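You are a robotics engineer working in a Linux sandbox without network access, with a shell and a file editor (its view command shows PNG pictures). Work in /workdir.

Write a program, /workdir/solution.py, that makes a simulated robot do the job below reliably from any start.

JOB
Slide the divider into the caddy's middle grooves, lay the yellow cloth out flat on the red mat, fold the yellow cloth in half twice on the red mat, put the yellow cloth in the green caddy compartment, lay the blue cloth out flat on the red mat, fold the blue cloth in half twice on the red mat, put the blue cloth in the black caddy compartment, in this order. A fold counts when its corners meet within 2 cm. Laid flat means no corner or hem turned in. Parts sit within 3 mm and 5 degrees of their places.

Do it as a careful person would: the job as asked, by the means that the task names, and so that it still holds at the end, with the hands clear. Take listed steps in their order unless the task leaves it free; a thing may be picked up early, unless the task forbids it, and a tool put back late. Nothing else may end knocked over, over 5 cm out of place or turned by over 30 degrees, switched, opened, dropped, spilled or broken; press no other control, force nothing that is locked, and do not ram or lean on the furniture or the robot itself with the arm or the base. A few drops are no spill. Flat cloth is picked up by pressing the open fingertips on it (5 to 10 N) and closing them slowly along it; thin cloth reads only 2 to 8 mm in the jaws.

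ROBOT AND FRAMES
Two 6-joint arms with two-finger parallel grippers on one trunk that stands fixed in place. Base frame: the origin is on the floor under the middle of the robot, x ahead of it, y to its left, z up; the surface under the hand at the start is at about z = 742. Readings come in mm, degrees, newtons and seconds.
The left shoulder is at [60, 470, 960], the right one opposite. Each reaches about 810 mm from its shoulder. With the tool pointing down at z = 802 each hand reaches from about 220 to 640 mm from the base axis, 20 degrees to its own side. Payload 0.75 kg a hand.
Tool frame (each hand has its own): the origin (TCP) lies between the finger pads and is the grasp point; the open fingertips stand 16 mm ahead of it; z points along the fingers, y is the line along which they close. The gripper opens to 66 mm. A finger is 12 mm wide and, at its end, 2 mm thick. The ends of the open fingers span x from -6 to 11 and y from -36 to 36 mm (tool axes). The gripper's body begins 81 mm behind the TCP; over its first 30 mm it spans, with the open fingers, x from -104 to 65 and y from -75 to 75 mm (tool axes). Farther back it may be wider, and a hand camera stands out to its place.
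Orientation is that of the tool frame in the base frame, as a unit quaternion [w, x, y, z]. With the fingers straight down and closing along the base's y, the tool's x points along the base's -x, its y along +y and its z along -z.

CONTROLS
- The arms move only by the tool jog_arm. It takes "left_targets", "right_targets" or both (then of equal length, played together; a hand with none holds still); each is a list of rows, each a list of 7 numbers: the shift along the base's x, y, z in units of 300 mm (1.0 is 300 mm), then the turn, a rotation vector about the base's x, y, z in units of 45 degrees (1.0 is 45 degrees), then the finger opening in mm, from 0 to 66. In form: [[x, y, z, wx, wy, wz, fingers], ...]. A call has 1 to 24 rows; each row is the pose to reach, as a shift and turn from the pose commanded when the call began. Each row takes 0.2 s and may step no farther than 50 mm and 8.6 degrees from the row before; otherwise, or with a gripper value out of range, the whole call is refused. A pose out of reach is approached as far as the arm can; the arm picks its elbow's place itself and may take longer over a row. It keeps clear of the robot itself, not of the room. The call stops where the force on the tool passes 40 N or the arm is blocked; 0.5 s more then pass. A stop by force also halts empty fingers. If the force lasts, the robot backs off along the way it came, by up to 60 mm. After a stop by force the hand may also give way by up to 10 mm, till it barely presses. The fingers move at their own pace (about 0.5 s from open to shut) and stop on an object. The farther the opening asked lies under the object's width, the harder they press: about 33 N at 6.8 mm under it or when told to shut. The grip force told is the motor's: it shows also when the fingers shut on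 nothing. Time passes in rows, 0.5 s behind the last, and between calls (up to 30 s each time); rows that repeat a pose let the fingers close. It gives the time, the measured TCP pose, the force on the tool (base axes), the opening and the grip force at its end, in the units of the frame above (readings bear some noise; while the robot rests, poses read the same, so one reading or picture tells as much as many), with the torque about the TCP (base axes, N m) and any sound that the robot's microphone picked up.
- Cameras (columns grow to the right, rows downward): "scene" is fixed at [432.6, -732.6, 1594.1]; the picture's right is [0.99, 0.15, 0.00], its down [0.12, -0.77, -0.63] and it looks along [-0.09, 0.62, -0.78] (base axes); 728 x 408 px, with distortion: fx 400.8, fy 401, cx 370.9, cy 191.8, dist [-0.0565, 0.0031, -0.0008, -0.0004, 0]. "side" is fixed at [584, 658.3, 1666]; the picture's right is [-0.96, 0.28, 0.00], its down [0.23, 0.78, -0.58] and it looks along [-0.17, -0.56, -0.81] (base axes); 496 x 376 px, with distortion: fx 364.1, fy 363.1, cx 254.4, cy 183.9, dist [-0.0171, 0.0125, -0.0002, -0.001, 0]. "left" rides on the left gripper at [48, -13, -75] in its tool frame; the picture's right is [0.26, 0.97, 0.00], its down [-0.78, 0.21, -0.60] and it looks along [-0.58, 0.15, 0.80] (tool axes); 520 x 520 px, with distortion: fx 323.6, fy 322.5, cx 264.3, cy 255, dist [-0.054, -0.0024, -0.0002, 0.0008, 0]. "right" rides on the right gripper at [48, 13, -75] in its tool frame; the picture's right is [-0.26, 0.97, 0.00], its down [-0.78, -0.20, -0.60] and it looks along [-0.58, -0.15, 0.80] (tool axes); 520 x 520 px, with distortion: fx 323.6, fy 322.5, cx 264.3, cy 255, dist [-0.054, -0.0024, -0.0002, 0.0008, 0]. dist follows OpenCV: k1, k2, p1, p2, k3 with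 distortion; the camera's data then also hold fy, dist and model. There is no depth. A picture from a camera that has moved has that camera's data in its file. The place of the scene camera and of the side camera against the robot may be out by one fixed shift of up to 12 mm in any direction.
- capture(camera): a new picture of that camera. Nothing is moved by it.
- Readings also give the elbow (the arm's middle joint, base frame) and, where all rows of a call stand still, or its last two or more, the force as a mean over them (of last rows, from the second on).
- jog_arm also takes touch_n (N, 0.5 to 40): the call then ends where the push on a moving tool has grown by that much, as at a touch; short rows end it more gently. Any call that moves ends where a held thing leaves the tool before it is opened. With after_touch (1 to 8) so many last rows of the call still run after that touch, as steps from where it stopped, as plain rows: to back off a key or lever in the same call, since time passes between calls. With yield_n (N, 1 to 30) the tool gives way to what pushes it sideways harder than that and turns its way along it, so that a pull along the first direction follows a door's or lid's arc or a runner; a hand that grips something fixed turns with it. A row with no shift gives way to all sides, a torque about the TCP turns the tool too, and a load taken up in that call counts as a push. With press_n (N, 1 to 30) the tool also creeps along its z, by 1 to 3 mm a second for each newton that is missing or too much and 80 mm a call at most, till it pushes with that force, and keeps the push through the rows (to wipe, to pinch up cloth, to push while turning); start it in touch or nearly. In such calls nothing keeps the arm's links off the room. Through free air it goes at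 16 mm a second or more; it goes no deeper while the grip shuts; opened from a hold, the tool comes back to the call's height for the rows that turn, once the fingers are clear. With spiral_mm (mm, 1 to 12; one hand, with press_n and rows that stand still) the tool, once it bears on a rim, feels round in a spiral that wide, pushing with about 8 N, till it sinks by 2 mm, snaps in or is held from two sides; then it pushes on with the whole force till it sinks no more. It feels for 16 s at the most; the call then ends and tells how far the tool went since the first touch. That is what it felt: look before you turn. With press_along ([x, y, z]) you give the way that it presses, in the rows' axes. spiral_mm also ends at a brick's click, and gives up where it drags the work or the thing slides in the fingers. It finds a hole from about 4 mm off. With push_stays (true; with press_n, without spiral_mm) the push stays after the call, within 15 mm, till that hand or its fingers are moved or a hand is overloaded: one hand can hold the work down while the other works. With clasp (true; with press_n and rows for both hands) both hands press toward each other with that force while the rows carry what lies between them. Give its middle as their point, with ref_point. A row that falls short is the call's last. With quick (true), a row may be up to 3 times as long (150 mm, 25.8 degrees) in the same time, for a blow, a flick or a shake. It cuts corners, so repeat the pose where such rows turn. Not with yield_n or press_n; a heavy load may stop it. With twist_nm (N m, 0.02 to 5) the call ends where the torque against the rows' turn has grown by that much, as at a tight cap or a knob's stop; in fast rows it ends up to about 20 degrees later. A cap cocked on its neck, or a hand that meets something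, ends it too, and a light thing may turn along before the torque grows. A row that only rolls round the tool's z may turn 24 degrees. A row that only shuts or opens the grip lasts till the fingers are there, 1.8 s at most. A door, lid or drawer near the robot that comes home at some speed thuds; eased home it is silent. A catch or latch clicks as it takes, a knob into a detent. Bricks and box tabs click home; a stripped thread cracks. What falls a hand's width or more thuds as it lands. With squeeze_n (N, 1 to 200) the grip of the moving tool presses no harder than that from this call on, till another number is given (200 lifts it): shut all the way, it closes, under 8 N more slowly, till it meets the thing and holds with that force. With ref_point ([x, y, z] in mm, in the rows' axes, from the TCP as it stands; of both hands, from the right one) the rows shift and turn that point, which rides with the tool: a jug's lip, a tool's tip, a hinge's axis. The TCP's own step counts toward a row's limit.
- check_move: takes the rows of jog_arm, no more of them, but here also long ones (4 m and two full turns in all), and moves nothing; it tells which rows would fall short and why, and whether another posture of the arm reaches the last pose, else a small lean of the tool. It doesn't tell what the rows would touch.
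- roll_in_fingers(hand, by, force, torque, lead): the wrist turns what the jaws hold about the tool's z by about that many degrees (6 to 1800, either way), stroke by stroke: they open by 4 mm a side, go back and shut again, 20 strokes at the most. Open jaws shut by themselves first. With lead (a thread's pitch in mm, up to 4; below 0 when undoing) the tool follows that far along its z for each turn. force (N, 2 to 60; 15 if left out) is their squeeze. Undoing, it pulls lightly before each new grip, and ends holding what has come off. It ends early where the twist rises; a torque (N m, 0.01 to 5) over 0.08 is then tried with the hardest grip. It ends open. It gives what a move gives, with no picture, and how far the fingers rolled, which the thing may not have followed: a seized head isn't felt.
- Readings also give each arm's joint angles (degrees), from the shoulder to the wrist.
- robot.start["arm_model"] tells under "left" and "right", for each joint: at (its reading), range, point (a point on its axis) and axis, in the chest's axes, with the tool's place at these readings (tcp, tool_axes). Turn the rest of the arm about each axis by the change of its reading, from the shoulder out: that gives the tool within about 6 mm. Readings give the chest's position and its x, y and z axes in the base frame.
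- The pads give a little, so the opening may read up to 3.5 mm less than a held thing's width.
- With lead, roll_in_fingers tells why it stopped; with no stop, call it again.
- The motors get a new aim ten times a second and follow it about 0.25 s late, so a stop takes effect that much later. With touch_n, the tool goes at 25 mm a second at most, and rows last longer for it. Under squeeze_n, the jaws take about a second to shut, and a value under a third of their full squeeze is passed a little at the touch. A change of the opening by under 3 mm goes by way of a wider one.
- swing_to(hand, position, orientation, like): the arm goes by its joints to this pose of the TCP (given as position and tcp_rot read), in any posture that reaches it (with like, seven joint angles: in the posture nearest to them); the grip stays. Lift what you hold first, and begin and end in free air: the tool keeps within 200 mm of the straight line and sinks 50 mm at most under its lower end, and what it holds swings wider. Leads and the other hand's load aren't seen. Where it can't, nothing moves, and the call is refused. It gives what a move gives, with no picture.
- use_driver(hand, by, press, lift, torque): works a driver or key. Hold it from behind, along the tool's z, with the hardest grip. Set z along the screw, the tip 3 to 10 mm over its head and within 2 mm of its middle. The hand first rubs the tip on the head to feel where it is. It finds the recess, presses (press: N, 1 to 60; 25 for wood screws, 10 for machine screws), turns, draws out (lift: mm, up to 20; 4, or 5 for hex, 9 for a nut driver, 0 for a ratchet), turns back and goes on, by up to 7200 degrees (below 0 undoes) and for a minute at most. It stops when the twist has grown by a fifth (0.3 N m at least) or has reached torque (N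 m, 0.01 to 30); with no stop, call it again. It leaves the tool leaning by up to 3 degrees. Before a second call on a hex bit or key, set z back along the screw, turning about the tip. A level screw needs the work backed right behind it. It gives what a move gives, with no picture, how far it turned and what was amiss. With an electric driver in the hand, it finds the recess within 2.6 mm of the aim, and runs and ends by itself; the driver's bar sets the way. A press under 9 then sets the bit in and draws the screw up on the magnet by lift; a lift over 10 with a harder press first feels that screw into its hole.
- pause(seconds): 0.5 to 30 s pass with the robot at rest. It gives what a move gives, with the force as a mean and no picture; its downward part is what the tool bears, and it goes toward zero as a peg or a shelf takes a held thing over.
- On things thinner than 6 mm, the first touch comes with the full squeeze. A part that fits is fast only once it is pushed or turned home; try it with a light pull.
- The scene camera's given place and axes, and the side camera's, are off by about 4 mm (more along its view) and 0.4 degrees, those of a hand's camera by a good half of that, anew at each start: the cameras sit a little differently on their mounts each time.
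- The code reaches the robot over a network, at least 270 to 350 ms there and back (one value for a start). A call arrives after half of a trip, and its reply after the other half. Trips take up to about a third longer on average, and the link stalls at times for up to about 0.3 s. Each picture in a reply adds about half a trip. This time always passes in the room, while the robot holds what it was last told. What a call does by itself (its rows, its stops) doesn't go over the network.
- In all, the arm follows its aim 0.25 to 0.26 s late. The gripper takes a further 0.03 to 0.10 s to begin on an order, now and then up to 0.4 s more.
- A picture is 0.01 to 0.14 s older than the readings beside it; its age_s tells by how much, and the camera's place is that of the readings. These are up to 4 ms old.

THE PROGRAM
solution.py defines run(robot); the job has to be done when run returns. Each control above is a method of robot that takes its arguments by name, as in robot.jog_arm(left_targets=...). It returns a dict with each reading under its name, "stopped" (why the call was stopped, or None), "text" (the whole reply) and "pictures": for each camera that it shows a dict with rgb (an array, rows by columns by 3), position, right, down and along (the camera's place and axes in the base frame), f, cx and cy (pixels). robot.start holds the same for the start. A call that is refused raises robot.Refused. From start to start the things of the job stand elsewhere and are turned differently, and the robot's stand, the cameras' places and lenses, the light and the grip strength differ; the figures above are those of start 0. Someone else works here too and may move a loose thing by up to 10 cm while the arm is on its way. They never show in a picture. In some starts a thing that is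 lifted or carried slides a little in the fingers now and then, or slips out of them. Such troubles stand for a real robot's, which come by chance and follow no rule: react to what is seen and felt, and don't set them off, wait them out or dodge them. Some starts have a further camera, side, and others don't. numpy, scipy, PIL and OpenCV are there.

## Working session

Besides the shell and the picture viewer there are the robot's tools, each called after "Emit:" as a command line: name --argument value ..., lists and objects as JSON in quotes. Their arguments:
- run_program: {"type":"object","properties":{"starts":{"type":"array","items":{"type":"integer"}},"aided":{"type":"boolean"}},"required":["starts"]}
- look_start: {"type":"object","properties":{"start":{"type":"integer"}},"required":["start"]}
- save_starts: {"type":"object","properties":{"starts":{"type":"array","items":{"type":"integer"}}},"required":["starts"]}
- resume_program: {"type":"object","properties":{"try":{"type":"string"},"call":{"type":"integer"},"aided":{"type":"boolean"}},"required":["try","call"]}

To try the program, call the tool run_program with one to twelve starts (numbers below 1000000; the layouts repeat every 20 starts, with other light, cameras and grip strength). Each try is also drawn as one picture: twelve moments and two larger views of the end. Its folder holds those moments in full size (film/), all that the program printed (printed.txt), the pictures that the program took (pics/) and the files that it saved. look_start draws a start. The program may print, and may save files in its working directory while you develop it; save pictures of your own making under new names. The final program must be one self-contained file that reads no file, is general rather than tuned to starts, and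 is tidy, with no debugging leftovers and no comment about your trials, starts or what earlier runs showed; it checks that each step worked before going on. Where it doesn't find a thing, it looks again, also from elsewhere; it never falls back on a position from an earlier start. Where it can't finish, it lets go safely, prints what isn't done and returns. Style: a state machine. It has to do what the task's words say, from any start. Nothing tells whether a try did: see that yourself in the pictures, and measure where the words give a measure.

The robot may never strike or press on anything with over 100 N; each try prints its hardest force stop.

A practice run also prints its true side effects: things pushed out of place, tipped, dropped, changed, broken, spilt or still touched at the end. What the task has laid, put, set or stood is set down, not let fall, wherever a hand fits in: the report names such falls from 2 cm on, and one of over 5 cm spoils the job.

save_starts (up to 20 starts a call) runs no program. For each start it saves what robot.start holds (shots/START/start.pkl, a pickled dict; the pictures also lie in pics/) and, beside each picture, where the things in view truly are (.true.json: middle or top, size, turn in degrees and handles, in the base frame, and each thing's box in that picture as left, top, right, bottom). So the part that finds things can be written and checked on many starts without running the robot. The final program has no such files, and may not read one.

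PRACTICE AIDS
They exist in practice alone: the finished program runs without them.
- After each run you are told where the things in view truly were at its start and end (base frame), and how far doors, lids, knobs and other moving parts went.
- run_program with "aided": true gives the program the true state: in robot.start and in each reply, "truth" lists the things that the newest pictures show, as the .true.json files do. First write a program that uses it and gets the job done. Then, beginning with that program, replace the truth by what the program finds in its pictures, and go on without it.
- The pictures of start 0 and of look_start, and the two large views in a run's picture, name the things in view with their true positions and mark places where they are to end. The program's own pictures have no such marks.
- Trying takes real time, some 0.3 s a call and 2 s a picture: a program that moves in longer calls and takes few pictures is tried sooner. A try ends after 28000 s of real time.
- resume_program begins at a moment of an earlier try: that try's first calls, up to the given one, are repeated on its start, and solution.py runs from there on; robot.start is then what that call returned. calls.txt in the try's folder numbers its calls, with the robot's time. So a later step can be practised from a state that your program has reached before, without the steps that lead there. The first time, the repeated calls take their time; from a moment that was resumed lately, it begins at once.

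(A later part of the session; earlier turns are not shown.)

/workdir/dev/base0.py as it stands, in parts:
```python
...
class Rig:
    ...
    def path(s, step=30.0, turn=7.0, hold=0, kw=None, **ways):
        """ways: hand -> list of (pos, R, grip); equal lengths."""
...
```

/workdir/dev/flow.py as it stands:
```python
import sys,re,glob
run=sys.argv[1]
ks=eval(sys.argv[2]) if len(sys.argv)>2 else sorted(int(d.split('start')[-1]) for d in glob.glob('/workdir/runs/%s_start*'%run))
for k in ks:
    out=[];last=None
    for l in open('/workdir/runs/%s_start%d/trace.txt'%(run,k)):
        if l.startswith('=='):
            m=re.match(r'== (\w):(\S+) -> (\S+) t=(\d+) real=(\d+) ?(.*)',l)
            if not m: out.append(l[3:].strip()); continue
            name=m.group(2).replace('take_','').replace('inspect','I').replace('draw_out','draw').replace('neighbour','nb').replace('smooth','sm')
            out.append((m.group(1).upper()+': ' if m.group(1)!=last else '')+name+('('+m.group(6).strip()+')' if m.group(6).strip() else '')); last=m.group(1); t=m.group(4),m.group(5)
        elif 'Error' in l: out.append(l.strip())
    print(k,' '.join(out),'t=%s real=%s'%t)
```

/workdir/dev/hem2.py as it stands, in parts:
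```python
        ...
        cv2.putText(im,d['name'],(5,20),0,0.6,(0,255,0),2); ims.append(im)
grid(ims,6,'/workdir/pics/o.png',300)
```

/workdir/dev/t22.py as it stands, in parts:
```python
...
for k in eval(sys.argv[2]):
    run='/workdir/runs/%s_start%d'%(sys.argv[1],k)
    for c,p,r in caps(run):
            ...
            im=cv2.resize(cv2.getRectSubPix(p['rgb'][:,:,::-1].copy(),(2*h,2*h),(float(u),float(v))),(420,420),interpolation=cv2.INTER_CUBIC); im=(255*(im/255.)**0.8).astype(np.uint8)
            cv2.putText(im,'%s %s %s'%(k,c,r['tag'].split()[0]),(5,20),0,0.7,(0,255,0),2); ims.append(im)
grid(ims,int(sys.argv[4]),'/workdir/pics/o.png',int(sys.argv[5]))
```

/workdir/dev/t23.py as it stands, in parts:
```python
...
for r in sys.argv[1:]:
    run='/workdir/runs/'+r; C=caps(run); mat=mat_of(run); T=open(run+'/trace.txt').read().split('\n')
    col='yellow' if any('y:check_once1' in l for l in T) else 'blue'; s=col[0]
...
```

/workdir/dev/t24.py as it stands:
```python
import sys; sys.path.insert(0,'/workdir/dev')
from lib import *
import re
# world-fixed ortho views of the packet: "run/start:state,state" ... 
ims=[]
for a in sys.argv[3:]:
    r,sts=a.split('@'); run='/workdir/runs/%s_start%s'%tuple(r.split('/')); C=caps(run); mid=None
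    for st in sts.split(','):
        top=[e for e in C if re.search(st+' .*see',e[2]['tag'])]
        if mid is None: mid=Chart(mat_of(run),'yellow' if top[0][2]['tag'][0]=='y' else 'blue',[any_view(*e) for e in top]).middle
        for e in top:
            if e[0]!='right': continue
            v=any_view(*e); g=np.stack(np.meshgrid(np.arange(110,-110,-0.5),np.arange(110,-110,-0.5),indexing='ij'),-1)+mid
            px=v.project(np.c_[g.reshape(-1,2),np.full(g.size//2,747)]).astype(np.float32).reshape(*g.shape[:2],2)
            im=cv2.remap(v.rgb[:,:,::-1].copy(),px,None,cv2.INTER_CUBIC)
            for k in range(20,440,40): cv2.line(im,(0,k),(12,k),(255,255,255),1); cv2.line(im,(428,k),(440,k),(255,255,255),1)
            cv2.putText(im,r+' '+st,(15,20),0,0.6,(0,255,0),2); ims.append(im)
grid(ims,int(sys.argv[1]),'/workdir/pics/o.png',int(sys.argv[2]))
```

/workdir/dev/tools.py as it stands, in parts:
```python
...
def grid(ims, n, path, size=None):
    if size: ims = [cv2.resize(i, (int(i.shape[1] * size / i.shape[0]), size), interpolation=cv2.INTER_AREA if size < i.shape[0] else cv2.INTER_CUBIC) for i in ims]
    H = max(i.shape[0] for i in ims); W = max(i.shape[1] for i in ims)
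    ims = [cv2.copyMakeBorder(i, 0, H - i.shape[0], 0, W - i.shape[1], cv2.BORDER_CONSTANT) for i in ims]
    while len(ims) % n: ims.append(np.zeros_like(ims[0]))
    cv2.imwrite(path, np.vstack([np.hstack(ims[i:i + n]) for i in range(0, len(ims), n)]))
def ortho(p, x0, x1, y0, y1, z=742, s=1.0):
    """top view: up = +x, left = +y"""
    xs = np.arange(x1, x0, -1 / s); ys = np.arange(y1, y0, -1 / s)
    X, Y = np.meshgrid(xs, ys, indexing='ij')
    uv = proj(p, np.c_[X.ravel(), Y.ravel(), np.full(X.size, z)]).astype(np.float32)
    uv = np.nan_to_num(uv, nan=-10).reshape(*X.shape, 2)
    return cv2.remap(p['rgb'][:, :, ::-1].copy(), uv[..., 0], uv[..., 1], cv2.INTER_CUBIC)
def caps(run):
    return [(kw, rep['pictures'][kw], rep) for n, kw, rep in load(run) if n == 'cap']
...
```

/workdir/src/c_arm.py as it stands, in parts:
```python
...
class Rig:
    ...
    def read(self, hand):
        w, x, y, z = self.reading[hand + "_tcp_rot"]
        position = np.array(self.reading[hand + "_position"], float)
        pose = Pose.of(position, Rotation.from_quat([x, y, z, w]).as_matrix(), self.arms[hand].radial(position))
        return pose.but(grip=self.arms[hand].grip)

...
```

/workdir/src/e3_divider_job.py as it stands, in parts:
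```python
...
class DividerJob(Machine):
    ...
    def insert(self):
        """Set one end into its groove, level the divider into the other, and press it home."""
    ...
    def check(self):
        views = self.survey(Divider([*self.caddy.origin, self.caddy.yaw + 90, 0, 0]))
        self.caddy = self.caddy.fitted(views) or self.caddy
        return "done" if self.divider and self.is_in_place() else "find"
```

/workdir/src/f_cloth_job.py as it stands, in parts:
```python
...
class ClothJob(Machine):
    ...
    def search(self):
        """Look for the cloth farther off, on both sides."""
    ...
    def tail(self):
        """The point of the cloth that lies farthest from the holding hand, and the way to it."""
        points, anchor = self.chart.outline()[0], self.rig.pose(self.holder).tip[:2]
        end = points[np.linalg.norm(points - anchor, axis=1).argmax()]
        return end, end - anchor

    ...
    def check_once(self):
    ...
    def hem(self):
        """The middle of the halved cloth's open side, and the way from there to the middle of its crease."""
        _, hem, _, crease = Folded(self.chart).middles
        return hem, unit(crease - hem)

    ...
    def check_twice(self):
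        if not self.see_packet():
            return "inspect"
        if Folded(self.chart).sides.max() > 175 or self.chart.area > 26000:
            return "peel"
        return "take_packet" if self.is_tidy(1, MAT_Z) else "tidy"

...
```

```bash
cd /workdir/dev; cat > fl.sh <<'E'
python3 flow.py "$@" | sed -E 's/np.float64//g; s/np.int64//g; s/I[0-9]+\(([0-9]+)k [^)]*\)/I\1/g; s/ b\[[^]]*\]//g; s/check_once[0-9]+\([^)]*\)/co/g; s/hem([0-9]+)\(\[[^]]*\]\)/hem/g; s/D: find_mat1 find1 grasp1 carry1//; s/check_twice[0-9]+/ct/g; s/\(\(\[[^]]*\], [0-9.]+\)\)//g; s/tail[0-9]+\(\([^)]*, ([0-9]+)\)\)/t\1/g; s/(comb|turn_out)[0-9]+\(\(([0-9]), [^)]*\)\)/\1@\2/g; s/(draw|any|nb|sm|unroll|pull|bare_hem|fold_once|tidy|packet)[0-9]+/\1/g; s/\.0\b//g'
E
sh fl.sh 031
```

```text
234  insert1 check1 check1 Y: I25 any draw t303 nb I74 sm I80 unroll I88 fold_once co bare_hem hem fold_twice1((42, 0.6)) ct(21.7k [147 138 141 129] [1, 13]) tidy ct(21.6k [140 142 143 128] [5, -0]) packet((3, 1.3)) stow1 check_stowed1(24.5k [153 149 139 148] [-17, 2]) tidy check_stowed2(24.4k [153 149 140 146] [0, 0]) check_stowed2 B: I28 any draw t335 nb I33 any draw t260 draw t273 draw t266 draw t273 I36 any draw t278 draw t305 nb I59 sm I68 unroll I85 pull I86 comb@0 I86 comb@0 I86 turn_out@0 I87 comb@2 I87 fold_once co bare_hem hem fold_twice1((0, 0.6)) CLOCK I12 t=1142 real=3330
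235  insert1 check1 check1 Y: I25 any draw t298 nb I68 sm I73 unroll I87 comb@1 I88 fold_once co bare_hem hem fold_twice1((42, 0)) ct(25.6k [176 154 128 128]) peel1 draw t155 draw t173 I21 any draw t235 draw t263 draw t214 draw t240 I27 any draw t261 draw t293 nb I61 sm I65 unroll I85 pull I85 comb@2 I85 fold_once co bare_hem hem fold_twice2((42, 0)) ct(21.5k [138 139 133 144] [18, -2]) CLOCK tidy t=1018 real=3215
236  insert1 check1 check1 Y: I24 any draw t309 nb I41 any I41 any draw t295 nb draw t274 draw t284 nb draw t352 draw t353 draw t369 draw t364 I32 any draw t257 draw t324 draw t332 draw t332 I29 any draw t263 draw t348 nb I62 sm I77 unroll I87 comb@0 I87 comb@0 I87 turn_out@0 I88 fold_once co bare_hem hem fold_twice1((0, 0.6)) CLOCK I12 t=1050 real=3053
237  insert1 check1 check1 Y: I25 any draw t300 nb I76 sm I79 unroll I88 fold_once co bare_hem hem fold_twice1((25, 0.6)) ct(22.6k [146 143 131 144] [2, 15]) tidy ct(22.3k [140 147 126 145] [0, 0]) packet((2.7, 1.5)) stow1 check_stowed1(23.2k [143 146 144 151] [-22, 2]) tidy check_stowed2(23.2k [141 147 144 153] [-21, 4]) tidy check_stowed3(23.2k [141 147 154 152] [-0, 0]) check_stowed3 B: I27 any draw t335 nb I74 sm I75 unroll I88 pull I88 comb@2 I88 fold_once co bare_hem hem fold_twice1((42, 0)) ct(21.1k [137 146 138 138] [11, -2]) tidy ct(21.0k [139 143 134 141] [2, 1]) packet ct(20.9k [138 144 135 142] [9, -1]) packet((1.6, 1.5)) ct(19.2k [138 129 125 139] [18, -2]) tidy ct(19.7k [137 136 131 140] [10, -1]) packet ct(19.2k [147 131 129 131] [16, -0]) tidy ct(19.7k [140 133 135 133] [3, 1]) packet((1.9, 1.5)) ct(17.3k [146 125 114 125] [16, 1]) packet((1.9, 1.5)) ct(16.0k [140 123 108 118] [13, -1]) packet((2.1, 1.5)) stow1 CLOCK check_stowed1 t=1123 real=2827
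238  insert1 check1 check1 Y: I25 any draw t299 nb I77 sm I79 unroll I88 comb@1 I88 fold_once co bare_hem hem fold_twice1((42, 0.6)) ct(22.6k [144 148 136 141] [0, 0]) packet((2.4, 1.5)) stow1 check_stowed1(23.8k [139 144 144 145] [-5, -15]) tidy check_stowed2(24.4k [144 143 143 145] [-5, -12]) tidy check_stowed3(22.9k [144 124 149 141] [-6, -9]) tidy check_stowed4(22.2k [142 124 137 143] [-8, -1]) check_stowed4 B: I27 any draw t332 nb I75 sm I78 unroll I88 comb@2 I88 fold_once co bare_hem hem fold_twice1((0, 0.6)) I17 any draw t222 draw t216 draw t205 CLOCK draw t=1018 real=2996
239  insert1 check1 check1 Y: I25 any draw t297 nb I45 any draw t312 draw t343 draw t284 draw t220 draw t198 draw t200 I26 any draw t219 draw t254 draw t286 draw t290 nb draw t252 draw t245 draw t308 draw t301 nb I64 sm I68 unroll I86 pull I83 unroll I86 pull I86 sm I77 unroll I86 pull I87 unroll CLOCK I13 t=1010 real=3146
240  insert1 check1 check1 Y: I25 any draw t293 nb I73 sm I79 unroll I87 fold_once co bare_hem hem co peel1 draw t326 draw t329 nb I68 sm I78 unroll I87 comb@1 I87 fold_once co bare_hem hem fold_twice1((0, 0.6)) ct(21.9k [141 142 137 143] [2, 15]) tidy ct(22.0k [146 144 135 144] [0, 5]) packet((3, 1.5)) stow1 check_stowed1(23.1k [142 153 143 144] [-7, -0]) check_stowed1 B: I28 any draw t331 nb I72 sm I78 unroll I87 comb@2 I87 comb@0 I87 fold_once co bare_hem hem fold_twice1((42, 0.6)) ct(20.8k [135 143 134 145] [21, -2]) CLOCK tidy t=1041 real=2923
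241  insert1 check1 check1 Y: I25 any draw t326 nb I37 any draw t256 draw t323 draw t250 draw t169 draw t184 I19 any draw t229 draw t291 nb draw t255 draw t237 t216 t237 I23 any draw t194 draw t267 draw t223 I28 any draw t157 draw t206 I22 any draw t213 draw t292 nb I71 sm CLOCK I8 t=1032 real=3345
242  insert1 check1 check1 Y: I25 any draw t285 draw t336 nb I74 sm I79 unroll I88 fold_once co bare_hem hem fold_twice1((42, 0.6)) ct(24.0k [144 147 133 152] [-0, 13]) tidy ct(24.3k [145 160 132 150] [0, 0]) packet((3, 1.5)) stow1 check_stowed1(22.4k [143 141 149 137] [1, -14]) tidy check_stowed2(22.6k [144 142 140 151] [-4, -1]) check_stowed2 B: I28 any draw t327 draw t328 nb I75 sm I77 unroll I87 comb@2 I87 fold_once co bare_hem hem fold_twice1((0, 0.6)) ct(21.9k [133 151 134 146] [0, 0]) packet((3.5, 1.7)) stow1 check_stowed1(21.9k [136 148 145 148] [18, 0]) tidy check_stowed2(19.3k [178  94 163  64]) check_stowed2 t=888 real=2561
243  insert1 check1 check1 Y: I25 any draw t313 nb I44 any draw t353 nb I70 sm I71 unroll I86 pull I87 fold_once co bare_hem hem fold_twice1((42, 0)) I20 any draw t291 draw t303 nb I70 sm I76 unroll I86 pull I87 comb@0 I87 comb@0 I87 turn_out@0 I87 comb@0 I87 turn_out@0 I88 comb@0 I88 turn_out@0 I88 comb@2 I88 fold_once co bare_hem hem fold_twice2((42, 0)) ct(20.4k [137 136 125 149] [20, -2]) tidy ct(20.6k [142 138 124 147] [9, -1]) packet((1.5, 1.8)) ct(19.9k [140 130 119 151] [23, -1]) CLOCK tidy t=1035 real=3011
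244  insert1 check1 find2 grasp2 carry2 insert2 check2 check2 Y: I25 any draw t334 nb I73 sm I80 unroll I87 fold_once co bare_hem hem fold_twice1((0, 0.6)) ct(23.5k [163 139 135 141] [2, 40]) tidy ct(23.3k [143 156 133 146] [0, 0]) packet((1.6, 1.4)) ct(21.1k [151 132 128 147] [-0, 6]) packet((1.6, 1.4)) ct(18.5k [150 116 111 141] [-0, 5]) packet((1.5, 1.4)) ct(16.5k [148 115 105 120] [-0, 3]) packet((1.8, 1.4)) ct(14.6k [148 104 102 122] [0, 0]) packet((1.5, 1.4)) ct(12.6k [147 104 105  84] [34, 25]) tidy ct(11.9k [155 101 147  49] [-1, 6]) packet((1.8, 1.4)) ct(9.1k [158  84 141  42] [-2, 9]) packet((1.6, 1.4)) ct(6.0k [148  86 126  19] [-1, 6]) packet((2, 1.4)) stow1 check_stowed1(25.5k [177 113 130 186]) check_stowed1 B: I28 any draw t335 nb I75 sm I77 unroll I87 comb@2 I86 fold_once co bare_hem hem fold_twice1((42, 0.6)) CLOCK ct t=1126 real=2699
245  insert1 check1 check1 Y: I25 any draw t232 draw t244 draw t271 draw t240 draw t272 nb I65 sm I69 unroll I86 pull I87 comb@2 I88 fold_once co bare_hem hem fold_twice1((25, 0.6)) ct(22.7k [156 139 133 143] [4, 37]) tidy ct(22.3k [145 140 122 148] [-3, 26]) tidy ct(22.7k [142 140 128 142] [-1, 9]) packet((2.8, 1.4)) stow1 check_stowed1(23.1k [143 151 143 151] [-20, 1]) tidy check_stowed2(23.0k [144 149 144 149] [-18, 2]) tidy check_stowed3(22.8k [144 149 144 149] [-18, 3]) tidy check_stowed4(22.9k [144 147 147 157] [-4, 1]) check_stowed4 B: I28 any draw t332 nb I75 sm I77 unroll I88 comb@2 I88 fold_once co bare_hem hem fold_twice1((42, 0)) ct(20.6k [143 138 135 141] [1, 14]) CLOCK tidy t=1068 real=3145
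```

```bash
cd /workdir/dev; cat > t25.py <<'E'
import sys; sys.path.insert(0,'/workdir/dev')
from lib import *
import re
# ortho views from is_tidy pictures: RUN starts tagRegex ncols size
ims=[]
for k in eval(sys.argv[2]):
    run='/workdir/runs/%s_start%d'%(sys.argv[1],k); tr=open(run+'/trace.txt').read()
    for c,p,r in caps(run):
        m=re.search(r' corner (\d) (\d+) (.*)',r['tag'])
        if m and re.search(sys.argv[3],r['tag']):
            tips=np.array(m.group(3).split(),float).reshape(4,2); mid=tips.mean(0)
            im=ortho(p,mid[0]-100,mid[0]+100,mid[1]-100,mid[1]+100,float(m.group(2)),2.0); im=(255*(im/255.)**0.75).astype(np.uint8)
            cv2.line(im,(10,392),(50,392),(255,255,255),2)
            v=re.findall(r'%s:fold_twice\d -> check.*\((.*)\)'%r['tag'][0],tr)
            cv2.putText(im,'%s %s %s'%(k,r['tag'].split()[0][8:],v[-1] if v else ''),(5,22),0,0.75,(0,255,0),2); ims.append(im)
grid(ims,int(sys.argv[4]),'/workdir/pics/o.png',int(sys.argv[5]))
E
rm -f ../pics/o.png; python3 t25.py 031 "range(234,246)" "twice1 " 5 380; cd ../runs; for k in 234 236 238 243 237 244; do echo $k; grep -E "fold_twice[0-9]* .*(follow|shake)|GAP|PINCH .:(fold_twice|take_hem)|MOVE .:fold_twice" 031_start$k/trace.txt | sed -E 's/aim\[[^]]*\] yaw[-0-9]* //g; s/fold_twice.lay_doubled.//; s/ +/ /g; s/#[0-9]+ //; s/fold_twice//' | cut -c1-230; done
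```

```text
234
PINCH y:take_hem1 True [('right', 1.3, 31.8, [3.3, 0.8, -0.2])]
PINCH y:1 True [('left', 4.2, 9.3, [1.7, -3.7, 0.5])]
y:1 lift.follow.follow t=341.1 n14 | l tip[ 245.2 17. 1014.3] lean[ -1. -16.] F[ 4. -8. 2.] o1.8 g33 | r tip[ 253.2 -101.4 929.2] lean[ 1. 18.] F[ 4. 5. -0.] o1.3 g32
GAP y:1 146 18
y:1 shake t=345.3 n12 | l tip[ 245.8 16.6 1019.5] lean[ -1. -17.] F[ 2. -6. 2.] o1.8 g33 | r tip[ 253.2 -101.2 936.2] lean[ 1. 19.] F[1. 0. 3.] o1.3 g32
y:1 follow.follow t=348.2 n10 | l tip[256.5 32. 922.9] lean[ 0. -17.] F[-0. -1. 1.] o1.8 g33 | r tip[ 257.4 -113.3 915.8] lean[ 0. 16.] F[-1. 2. 2.] o1.3 g32
GAP y:1 145 24
y:1 lower.follow.follow t=352.1 n11 | l tip[460.3 32.7 748.6] lean[-11. -16.] F[-9. 7. 3.] o1.8 g33 | r tip[ 457.7 -114.7 748.1] lean[-11. 16.] F[-8. -2. 2.] o1.3 g32
GAP y:1 147 22
PINCH b:take_hem1 True [('right', 1.6, 31.7, [0.0, 3.1, -0.1])]
PINCH b:1 True [('left', 8.6, 17.0, [0.7, -5.1, -0.0])]
b:1 lift.follow.follow t=1137.5 n12 stopped in row 11 (left hand): the held thing left the tool; the commanded pose | l tip[282.8 56.5 915.5] lean[ -1. -10.] F[-2. 7. 0.] o0.2 g25 | r tip[ 289.4 -112.3 937.6] lean[ 0. 12.] F[-4. -
 MOVE b:1 lift.follow.follow stopped in row 11 (left hand): the held thing left the tool; the commanded pose is now the measured one
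GAP b:1 170 30
236
PINCH y:take_hem1 True [('right', 1.5, 32.5, [0.1, 4.0, -0.1])]
PINCH y:1 True [('left', 8.5, 18.7, [0.5, -2.1, 0.2])]
y:1 lift.follow.follow t=1045.3 n12 stopped in row 12 (left hand): the held thing left the tool; the commanded pose | l tip[244.8 38.2 919.4] lean[ -1. -11.] F[ 2. -1. 0.] o0.0 g26 | r tip[ 252.2 -120. 938.9] lean[ 0. 12.] F[-1. -
 MOVE y:1 lift.follow.follow stopped in row 12 (left hand): the held thing left the tool; the commanded pose is now the measured one
GAP y:1 160 21
238
PINCH y:take_hem1 True [('right', 1.5, 29.6, [-0.4, 2.4, -1.0])]
PINCH y:1 True [('left', 6.6, 22.0, [2.4, -2.9, 0.5])]
y:1 lift.follow.follow t=373.7 n15 | l tip[ 244.5 15. 1013.7] lean[ -1. -16.] F[ 4. -8. 1.] o2.0 g9 | r tip[252.4 -98.6 930.6] lean[-0. 18.] F[4. 6. 1.] o1.5 g30
GAP y:1 141 15
y:1 shake t=378.3 n12 | l tip[ 244.9 15.7 1019.5] lean[ -1. -17.] F[ 3. -5. 3.] o2.0 g9 | r tip[ 252.1 -100. 938.6] lean[ 0. 19.] F[-0. 1. 4.] o1.5 g30
y:1 follow.follow t=381.3 n10 | l tip[255.8 31.3 924.2] lean[ 0. -17.] F[-1. -1. 3.] o2.0 g8 | r tip[ 257.9 -113.9 914.1] lean[-1. 16.] F[-1. 2. 2.] o1.5 g30
GAP y:1 146 24
y:1 lower.follow.follow t=385.6 n11 | l tip[458.1 32.8 747.6] lean[-10. -16.] F[-9. 6. 2.] o2.4 g9 | r tip[ 458.6 -117.2 746.9] lean[-11. 15.] F[-8. -5. 2.] o1.5 g30
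GAP y:1 150 25
PINCH b:take_hem1 True [('right', 1.1, 30.1, [2.3, 3.6, -0.8])]
PINCH b:1 True [('left', 7.3, 19.0, [-1.4, -3.1, 0.2])]
b:1 lift.follow.follow t=797.6 n12 | l tip[243.2 36.3 922.3] lean[ -1. -11.] F[ 5. -10. 0.] o6.8 g17 | r tip[ 249.9 -117.4 938.7] lean[ 1. 13.] F[ 4. 10. 0.] o1.6 g31
GAP b:1 155 18
b:1 shake t=802.1 n12 | l tip[242.2 34.9 927.6] lean[ -0. -12.] F[ 0. -3. 3.] o6.8 g17 | r tip[ 249.4 -117.7 943.6] lean[ 1. 13.] F[-0. 3. 3.] o1.6 g30
b:1 follow.follow t=804.2 n6 | l tip[261.5 35.6 915.3] lean[ -0. -14.] F[ 1. -4. 3.] o6.8 g18 | r tip[ 260.4 -118.7 917.8] lean[ 0. 14.] F[1. 4. 2.] o1.6 g29
GAP b:1 154 24
b:1 lower.follow.follow t=807.0 n10 stopped in row 4 (left hand): the held thing left the tool; the commanded pose i | l tip[297.5 42.3 881.8] lean[ -3. -13.] F[ 4. -7. -2.] o0.9 g0 | r tip[ 296. -124.6 884. ] lean[-3. 13.] F[ 4. 
 MOVE b:1 lower.follow.follow stopped in row 4 (left hand): the held thing left the tool; the commanded pose is now the measured one
GAP b:1 167 31
243
PINCH y:take_hem1 True [('right', 0.9, 27.6, [7.5, -0.7, -1.0])]
PINCH y:1 True [('left', 1.9, 33.4, [7.1, -3.2, -0.4])]
y:1 lift.follow.follow t=447.1 n14 | l tip[ 247.9 15.4 1015.3] lean[ -0. -16.] F[ 5. -8. 2.] o1.9 g33 | r tip[ 250.1 -100.2 925.1] lean[ 0. 18.] F[5. 5. 0.] o0.0 g16
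GAP y:1 147 14
PINCH y:take_hem2 True [('right', 1.8, 20.0, [1.1, 2.3, -0.5])]
PINCH y:2 True [('left', 2.3, 33.2, [1.3, -6.5, -0.5])]
y:2 lift.follow.follow t=950.6 n14 | l tip[ 246.2 16.9 1011.4] lean[ -1. -16.] F[ 5. -10. -0.] o2.2 g34 | r tip[252.5 -97.1 931.9] lean[-0. 19.] F[4. 8. 2.] o1.8 g20
GAP y:2 139 17
y:2 follow.follow t=954.1 n9 | l tip[257. 32.3 930.4] lean[ 0. -17.] F[-0. -4. 2.] o2.2 g32 | r tip[ 257.9 -115.2 921.3] lean[-0. 16.] F[-1. 1. 1.] o1.9 g20
GAP y:2 148 27
y:2 lower.follow.follow t=958.0 n11 | l tip[456.7 31.4 747.3] lean[ -9. -15.] F[-11. 6. 4.] o2.2 g33 | r tip[ 459.1 -116.8 746.6] lean[-11. 14.] F[-9. -4. 2.] o1.7 g20
GAP y:2 148 19
237
PINCH y:take_hem1 True [('right', 1.5, 33.1, [2.6, 2.5, 0.0])]
PINCH y:1 True [('left', 1.9, 33.7, [2.9, -7.8, 1.0])]
y:1 lift.follow.follow t=347.9 n13 | l tip[251.5 34.8 978.3] lean[-1. -5.] F[ 5. -6. 1.] o1.9 g33 | r tip[ 257.6 -114.3 936.9] lean[1. 7.] F[5. 2. 2.] o1.5 g33
GAP y:1 155 0
y:1 shake t=352.3 n12 | l tip[249.2 36.5 981.4] lean[-0. -4.] F[ 4. -4. 2.] o1.9 g32 | r tip[ 256.3 -112.5 939.9] lean[1. 8.] F[ 1. -3. 3.] o1.5 g34
y:1 follow.follow t=354.9 n8 | l tip[254.4 31.1 913. ] lean[ -0. -12.] F[ 3. -10. -0.] o1.9 g33 | r tip[ 255. -118.5 910.1] lean[-1. 11.] F[2. 6. 0.] o1.5 g33
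GAP y:1 150 8
y:1 lower.follow.follow t=359.1 n11 | l tip[456. 32.7 755.4] lean[ -9. -17.] F[-10. 6. 2.] o1.9 g33 | r tip[ 456.4 -117. 751. ] lean[-10. 14.] F[-8. -2. 1.] o1.5 g33
GAP y:1 150 23
PINCH b:take_hem1 True [('right', 1.5, 33.1, [1.0, 0.7, 0.2])]
PINCH b:1 True [('left', 1.7, 20.8, [1.8, -6.2, 1.8])]
b:1 lift.follow.follow t=822.1 n14 | l tip[ 246.3 16.6 1010.8] lean[ -1. -16.] F[ 5. -11. 0.] o1.9 g20 | r tip[253. -98.5 932.2] lean[ 0. 19.] F[4. 6. 2.] o1.5 g33
GAP b:1 140 19
b:1 follow.follow t=825.9 n9 | l tip[257.4 30.9 933.7] lean[ 1. -18.] F[ 0. -3. 1.] o1.9 g21 | r tip[ 257.9 -113.4 920.8] lean[-0. 16.] F[-1. 2. 2.] o1.5 g34
GAP b:1 145 25
b:1 lower.follow.follow t=830.3 n11 | l tip[459.2 32.3 746.5] lean[ -9. -17.] F[-11. 8. 2.] o1.9 g21 | r tip[ 460.6 -116.3 746.4] lean[-11. 15.] F[-9. -4. 2.] o1.5 g33
GAP b:1 149 26
244
PINCH y:take_hem1 True [('right', 1.4, 32.8, [2.0, 2.5, -0.3])]
PINCH y:1 True [('left', 1.6, 33.0, [1.5, -3.4, 1.6])]
y:1 lift.follow.follow t=417.3 n12 | l tip[242.7 32.5 919.5] lean[ -1. -12.] F[ 3. -12. 1.] o1.5 g33 | r tip[ 248.1 -115.7 937.4] lean[ 0. 13.] F[ 4. 10. -1.] o1.6 g33
GAP y:1 149 14
y:1 shake t=421.6 n12 | l tip[239.5 34.6 930.8] lean[ -0. -13.] F[-1. -6. 2.] o1.6 g33 | r tip[ 248.4 -113.6 948.2] lean[ 1. 13.] F[-0. 6. 1.] o1.6 g33
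y:1 follow.follow t=423.7 n6 | l tip[256.8 32.5 912.4] lean[ -0. -14.] F[-1. -4. 1.] o1.6 g33 | r tip[ 258.8 -118.3 914.6] lean[ 0. 14.] F[-1. 8. 2.] o1.6 g33
GAP y:1 151 19
y:1 lower.follow.follow t=428.0 n11 | l tip[461.9 30.7 748.9] lean[-10. -14.] F[-10. 4. 2.] o1.6 g33 | r tip[ 456.4 -117.4 743.6] lean[-10. 13.] F[-7. 0. 3.] o1.6 g32
GAP y:1 148 15
PINCH b:take_hem1 True [('right', 1.4, 31.1, [0.4, 1.4, -0.6])]
PINCH b:1 True [('left', 2.1, 32.6, [2.4, -1.6, 0.7])]
b:1 lift.follow.follow t=1112.0 n14 | l tip[ 243.5 16. 1011.5] lean[ -1. -16.] F[ 4. -11. -1.] o2.1 g33 | r tip[252. -98. 931.7] lean[ 1. 19.] F[4. 7. 1.] o1.4 g31
GAP b:1 139 17
b:1 shake t=1116.3 n12 | l tip[ 243.5 17.1 1013.1] lean[ -1. -16.] F[ 3. -10. 1.] o2.1 g33 | r tip[ 251.2 -102.2 937.6] lean[ 1. 19.] F[-0. 2. 4.] o1.4 g31
b:1 follow.follow t=1119.0 n9 | l tip[257.9 30.2 930.6] lean[ 1. -18.] F[-0. -2. 2.] o2.1 g33 | r tip[ 259.6 -112.7 913.8] lean[-0. 16.] F[-1. 1. 2.] o1.4 g30
GAP b:1 144 22
b:1 lower.follow.follow t=1123.2 n11 | l tip[459.9 29.7 750.2] lean[-11. -16.] F[-8. 5. 5.] o2.1 g34 | r tip[ 459.8 -116.8 746.7] lean[-11. 16.] F[-6. -2. 2.] o1.6 g31
GAP b:1 147 22
```

View /workdir/pics/o.png

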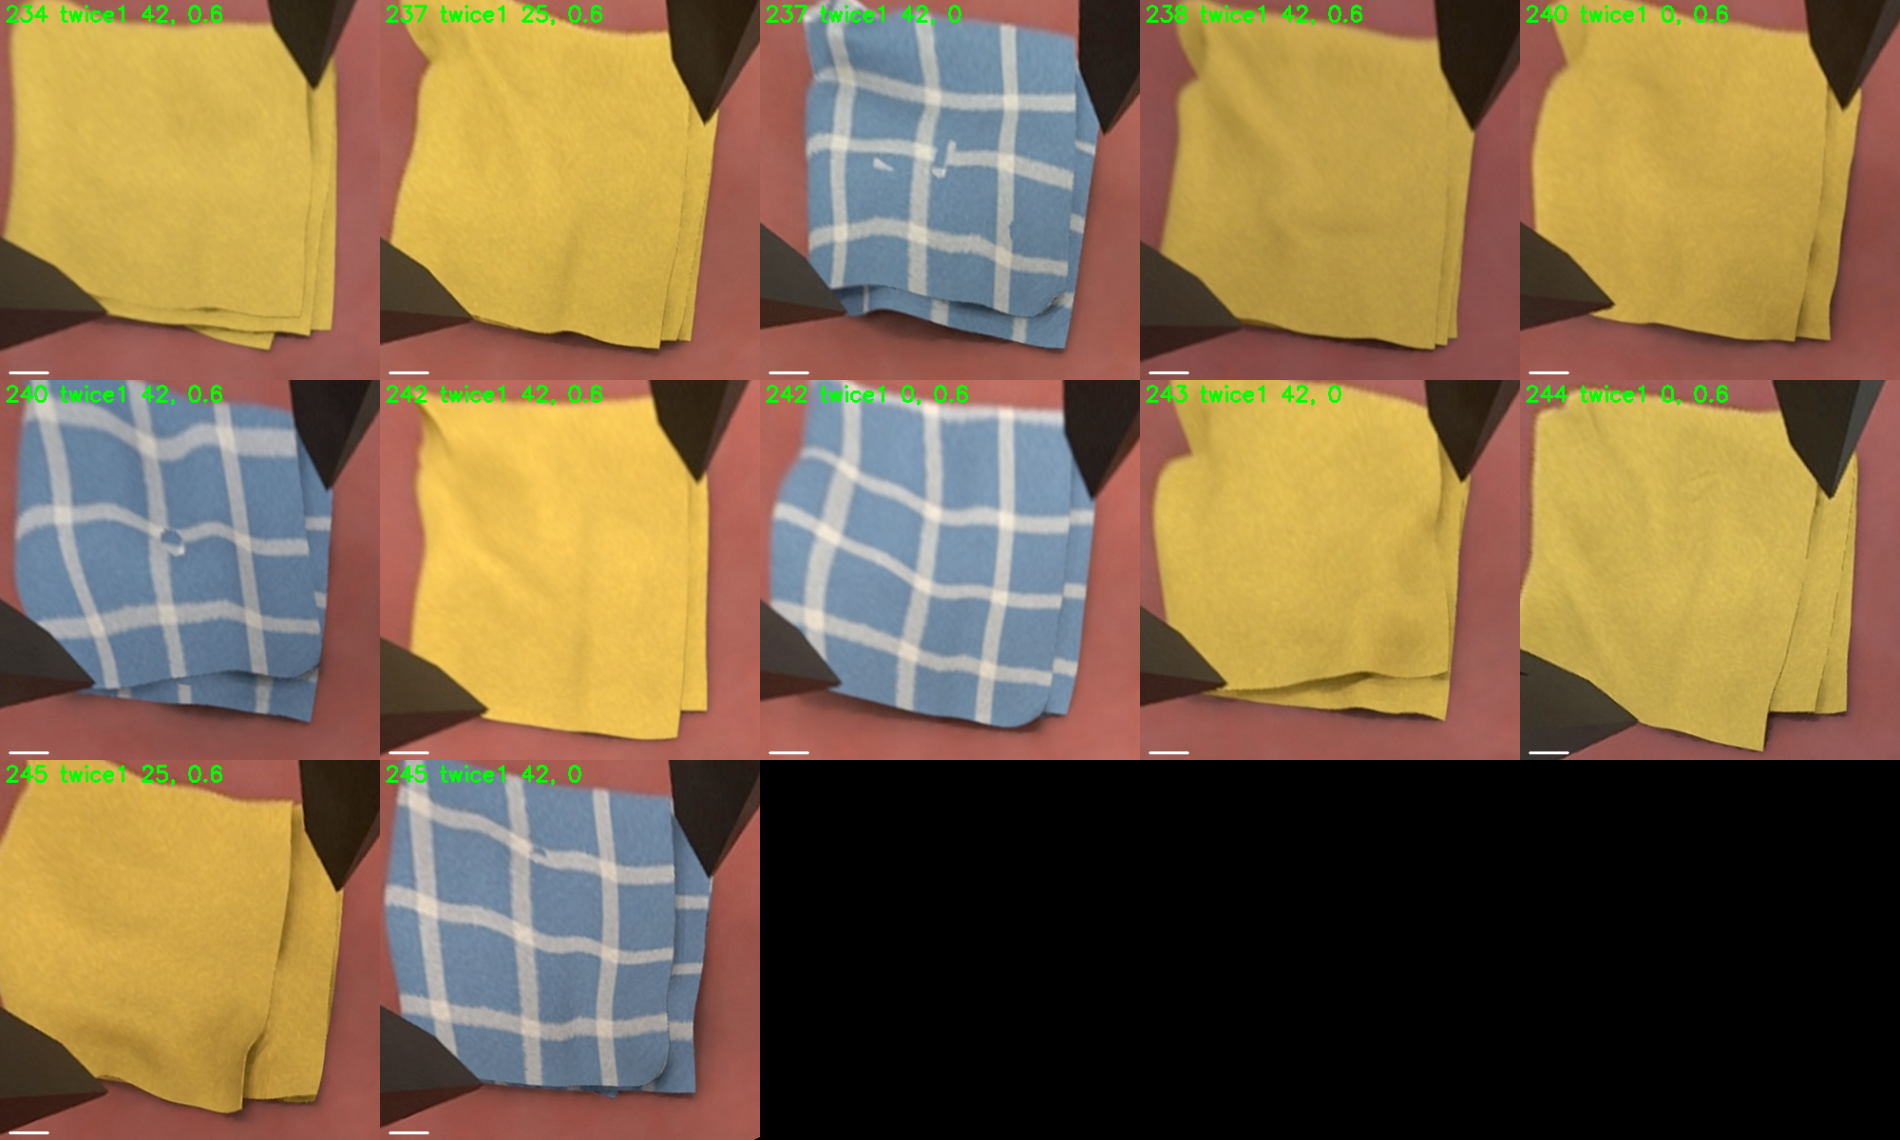

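```bash
cd /workdir/dev; cat t23.py; ls ../runs | grep -E "^02[89]" | tr '\n' ' '; cd ../runs; for d in 029_start* 030_start*; do echo -n "$d "; grep -E "PINCH .:(fold_twice1|take_hem1)|== .:fold_once1" $d/trace.txt | sed -E "s/PINCH //; s/\('(left|right)', //; s/== .:fold_once1 -> check_once t=[0-9]* real=[0-9]*//; s/True//; s/take_|fold_//" | tr '\n' ' '; echo; done; cd ../dev; rm -f ../pics/o.png; python3 t24.py 6 300 $(for k in $(seq 210 221); do grep -q "check_twice1 " ../runs/029_start$k/trace.txt && echo 029/$k@check_twice1; done) $(for k in $(seq 222 233); do grep -q "check_twice1 " ../runs/030_start$k/trace.txt && echo 030/$k@check_twice1; done) 2>/dev/null
```

```text
import sys; sys.path.insert(0,'/workdir/dev')
from lib import *
import re
from scipy.signal import find_peaks
def stripes(v, y, xs, z):
    P=np.stack([np.stack([xs,np.full_like(xs,yy),np.full_like(xs,z)],-1) for yy in (y-2,y,y+2)])
    px=v.project(P.reshape(-1,3)).astype(np.float32).reshape(3,-1,2); im=cv2.remap(v.rgb,px,None,cv2.INTER_LINEAR).astype(float).mean(0)
    s=ndimage.gaussian_filter1d(np.where(im[:,2]>0.8*im[:,0],im[:,0]/(im[:,2]+1),0.5)*(im.sum(1)>150),5)
    return xs[find_peaks(s,prominence=0.1)[0]]
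ims=[]
for r in sys.argv[1:]:
    run='/workdir/runs/'+r; C=caps(run); mat=mat_of(run); T=open(run+'/trace.txt').read().split('\n')
    col='yellow' if any('y:check_once1' in l for l in T) else 'blue'; s=col[0]
    top=[any_view(*e) for e in C if e[2]['tag'].startswith(s+':check_once1 see')]
    ch=Chart(mat,col,top); F=Folded(ch)
    def landed(st,h):
        ls=[l for l in T if s+':'+st in l and 'pinch.touch_down' in l][2:3]
        m=re.search(r'tip\[([^\]]*)\] aim\[([^\]]*)\]',ls[0]); return [np.array(g.split(),float) for g in m.groups()]
    lt,la=landed('fold_twice1','l'); rt,ra=landed('take_hem1','r')
    print(r,col,'tips x',F.tips[:,0].round(1),'mid hem %.1f crease %.1f'%(F.middles[1][0],F.middles[3][0]),'R aim %.1f land %.1f | L aim %.1f land %.1f'%(ra[0],rt[0],la[0],lt[0]))
    vl=[any_view(*e) for e in C if e[2]['tag'].strip()==s+':fold_twice1'][0]; vr=[any_view(*e) for e in C if e[2]['tag'].startswith(s+':take_hem1 look')][0]
    if col=='blue':
        xs=np.arange(270,590,0.25)
        a=stripes(top[0],F.middles[3][1]-10,xs,748); b=stripes(top[1],F.middles[1][1]+12,xs,745)
        xs=np.arange(385,475,0.25)
        print('     once crease',a,'hem',b,'\n     before L',stripes(vl,la[1]-5,xs,748),'before R',stripes(vr,ra[1]+8,xs,743.5))
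    g=np.stack(np.meshgrid(np.arange(50,-50,-0.3),np.arange(-70,70,0.3),indexing='ij'),-1)[...,::-1]+la[:2]
    px=vl.project(np.c_[g.reshape(-1,2),np.full(g.size//2,746)]).astype(np.float32).reshape(*g.shape[:2],2); im=cv2.remap(vl.rgb[:,:,::-1].copy(),px,None,cv2.INTER_CUBIC)
    for d in (-24,24):
        u,v=(lt[0]+d-la[0]+70)/0.3,(50-(lt[1]-la[1]))/0.3; cv2.rectangle(im,(int(u-3),int(v-20)),(int(u+3),int(v+20)),(0,255,0),1)
    cv2.putText(im,r,(5,20),0,0.7,(0,255,0),2); ims.append(im)
grid(ims,4,'/workdir/pics/o.png')
028_start182 028_start198 028_start199 028_start200 028_start201 028_start202 028_start203 028_start204 028_start205 028_start207 028_start208 028_start209 029_start182 029_start205 029_start210 029_start211 029_start212 029_start213 029_start214 029_start215 029_start216 029_start219 029_start220 029_start221 029_start182   (8, 5, 10) y:hem1  [1.5, 26.1, [-1.9, 2.7, 0.7])] 
029_start205   (4, 8, 10) y:hem1 False [0.0, 20.3, [-1.0, 0.6, -0.5])] y:hem1  [1.4, 25.2, [7.1, 2.5, -0.4])] 
029_start210   (0, 5, 20) b:hem1  [1.5, 20.6, [0.1, 4.8, -0.3])] b:twice1  [7.9, 18.2, [-0.7, -2.0, 1.7])] b:twice1  [1.5, 21.0, [5.4, -1.1, 1.4])] 
029_start211   (4, 8, 20) b:hem1  [1.6, 32.3, [2.2, -0.5, -0.1])] 
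029_start212   (8, 5, 20) b:hem1  [1.4, 33.1, [4.2, 0.7, -0.4])] 
029_start213 
029_start214   (4, 5, 10) b:hem1  [1.8, 32.6, [2.7, 3.4, -0.3])] 
029_start215   (8, 8, 10) b:hem1 False [0.0, 3.9, [8.7, -1.6, -0.6])] b:hem1  [1.6, 23.5, [4.9, 5.5, 0.1])] b:twice1  [6.5, 16.2, [-2.0, -2.3, 1.3])] 
029_start216   (0, 5, 10) y:hem1  [1.8, 16.8, [1.3, 1.8, -0.7])] 
029_start219   (0, 8, 20) y:hem1  [2.0, 20.4, [1.1, 1.1, -0.4])] y:twice1  [1.9, 21.7, [5.8, -2.2, -0.8])] 
029_start220   (4, 5, 20) y:hem1  [1.3, 32.1, [1.3, 4.5, -0.4])] y:twice1  [2.1, 32.7, [3.2, -1.5, -0.3])] 
029_start221   (8, 8, 20) y:hem1  [1.4, 33.2, [-1.0, 2.3, -0.1])] 
030_start222    b:hem1  [1.7, 32.4, [2.3, 5.2, 0.2])] b:twice1  [1.8, 31.8, [1.1, -5.9, 2.0])] 
030_start223    b:hem1  [1.6, 31.6, [1.2, 2.0, -0.3])] b:twice1  [8.1, 16.9, [-2.4, -3.2, -0.0])] b:twice1 False [0.3, 27.9, [5.6, 1.5, 0.1])] b:twice1  [7.7, 17.9, [-0.5, -3.1, 0.4])] 
030_start224    b:hem1 False [0.0, 24.9, [4.9, -3.2, -1.5])] b:hem1  [1.6, 25.5, [5.9, -1.0, -0.5])] b:twice1  [1.8, 33.2, [-1.4, -4.6, 0.4])] 
030_start225    b:hem1  [1.8, 24.6, [2.3, 2.9, -0.4])] b:twice1  [6.7, 23.7, [-1.1, -4.9, 1.5])] 
030_start226    b:hem1  [1.5, 31.2, [1.0, 2.2, -1.4])] b:twice1  [1.8, 28.5, [-1.9, -3.9, 1.3])] 
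030_start227    b:hem1  [1.8, 22.3, [2.5, 1.3, 0.1])] b:twice1  [2.2, 26.2, [-0.8, -7.1, 0.9])] 
030_start228    y:hem1 False [0.0, 15.2, [2.1, -2.0, -0.3])] y:hem1 False [0.1, 7.9, [8.8, 2.1, 0.8])] y:hem1  [1.3, 19.2, [-0.6, 9.2, 1.0])] y:twice1  [8.2, 15.4, [-0.1, -4.0, -0.6])] y:twice1  [3.0, 20.1, [1.9, -4.2, -0.7])] 
030_start229    y:hem1  [1.4, 32.8, [2.1, 2.1, 0.2])] y:twice1  [1.7, 32.9, [1.8, -1.3, 0.3])] 
030_start230    y:hem1  [1.6, 25.3, [2.9, 2.2, -0.1])] y:twice1  [7.6, 28.1, [1.6, -4.2, 0.9])] y:twice1  [1.7, 29.0, [4.2, -3.9, 1.3])] 
030_start231    y:hem1  [1.6, 23.3, [2.0, 0.8, 0.6])] y:twice1  [2.2, 20.9, [5.2, -1.6, 0.8])] 
030_start232    y:hem1  [1.8, 27.1, [4.3, 1.8, 0.9])] y:twice1  [2.1, 27.3, [6.5, -4.1, 0.8])] 
030_start233    y:hem1  [1.5, 27.1, [-0.0, 2.2, 0.1])] y:twice1  [1.7, 33.1, [0.3, -1.9, 1.1])] grep: ../runs/029_start217/trace.txt: No such file or directory
grep: ../runs/029_start218/trace.txt: No such file or directory
```

View /workdir/pics/o.png

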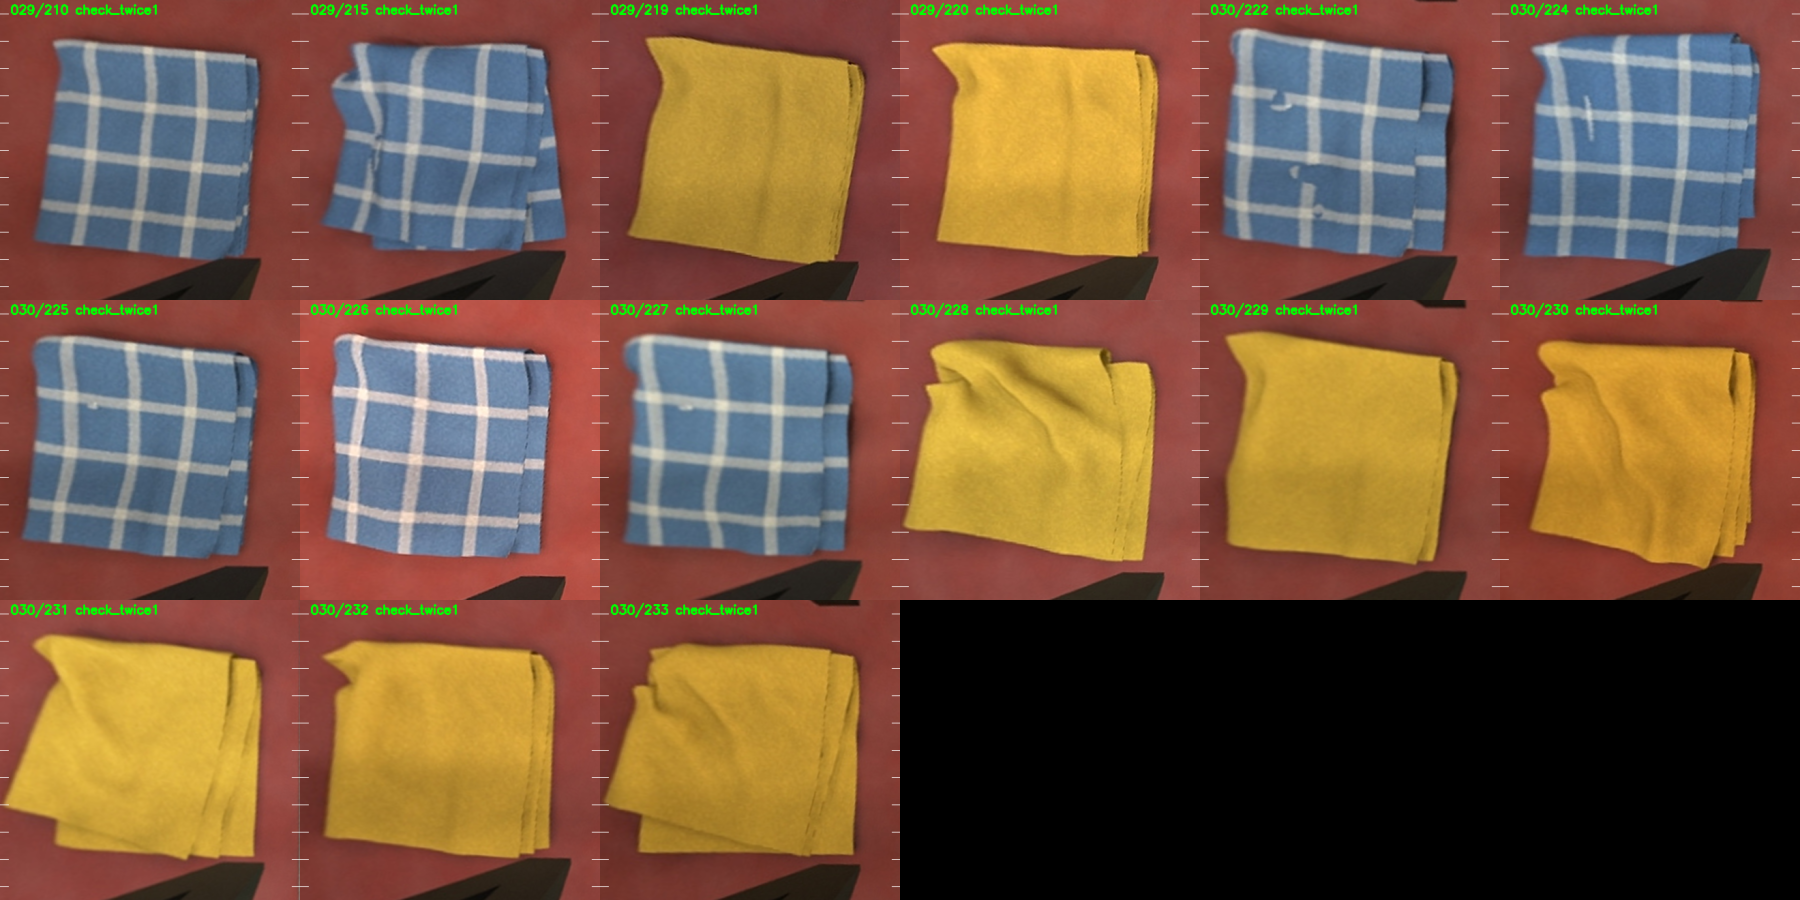

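```bash
cd /workdir/dev; cat > t26.py <<'E'
import sys; sys.path.insert(0,'/workdir/dev')
from lib import *
import re
ims=[]
for a in sys.argv[1:]:
    run='/workdir/runs/%s_start%s'%(a[:3],a[4:7]); s=a[7]; C=caps(run); T=open(run+'/trace.txt').read().split('\n')
    def landed(st):
        ls=[l for l in T if s+':'+st in l and 'pinch.touch_down' in l][-1:]
        m=re.search(r'tip\[([^\]]*)\] aim\[([^\]]*)\]',ls[0]); return np.array(m.group(1).split(),float)
    lt=landed('fold_twice1'); rt=landed('take_hem1')
    pl=[e[1] for e in C if re.fullmatch(s+':fold_twice1( fold_twice)?',e[2]['tag'].strip())][0]; pr=[e[1] for e in C if e[2]['tag'].startswith(s+':take_hem1 look')][0]
    ps=[e[1] for e in C if re.match(s+':fold_twice1 .*shut',e[2]['tag'])][-1]
    col=[]
    for p,t,z in ((pr,rt,744),(pl,lt,745)):
        im=ortho(p,t[0]-50,t[0]+50,t[1]-40,t[1]+40,z,2.5)[:250,:200]
        for d in (-24,24): cv2.rectangle(im,(85,int(125+2.5*d-2)),(115,int(125+2.5*d+2)),(0,255,0),1)
        col.append(im)
    col.append(cv2.resize(ps['rgb'][190:350,240:400,::-1],(200,200),interpolation=cv2.INTER_CUBIC))
    im=(255*(np.vstack(col)/255.)**0.7).astype(np.uint8); cv2.putText(im,a,(5,20),0,0.7,(0,255,0),2); ims.append(im)
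grid(ims,9,'/workdir/pics/o.png')
E
rm -f ../pics/o.png; python3 t26.py 029/210b 029/219y 029/220y 030/224b 030/229y 030/232y 031/234y 030/231y 030/233y 030/222b 030/225b 030/226b 030/227b 031/237y 031/238y 031/240b 031/236y 031/234b
```

```text
(no output)
```

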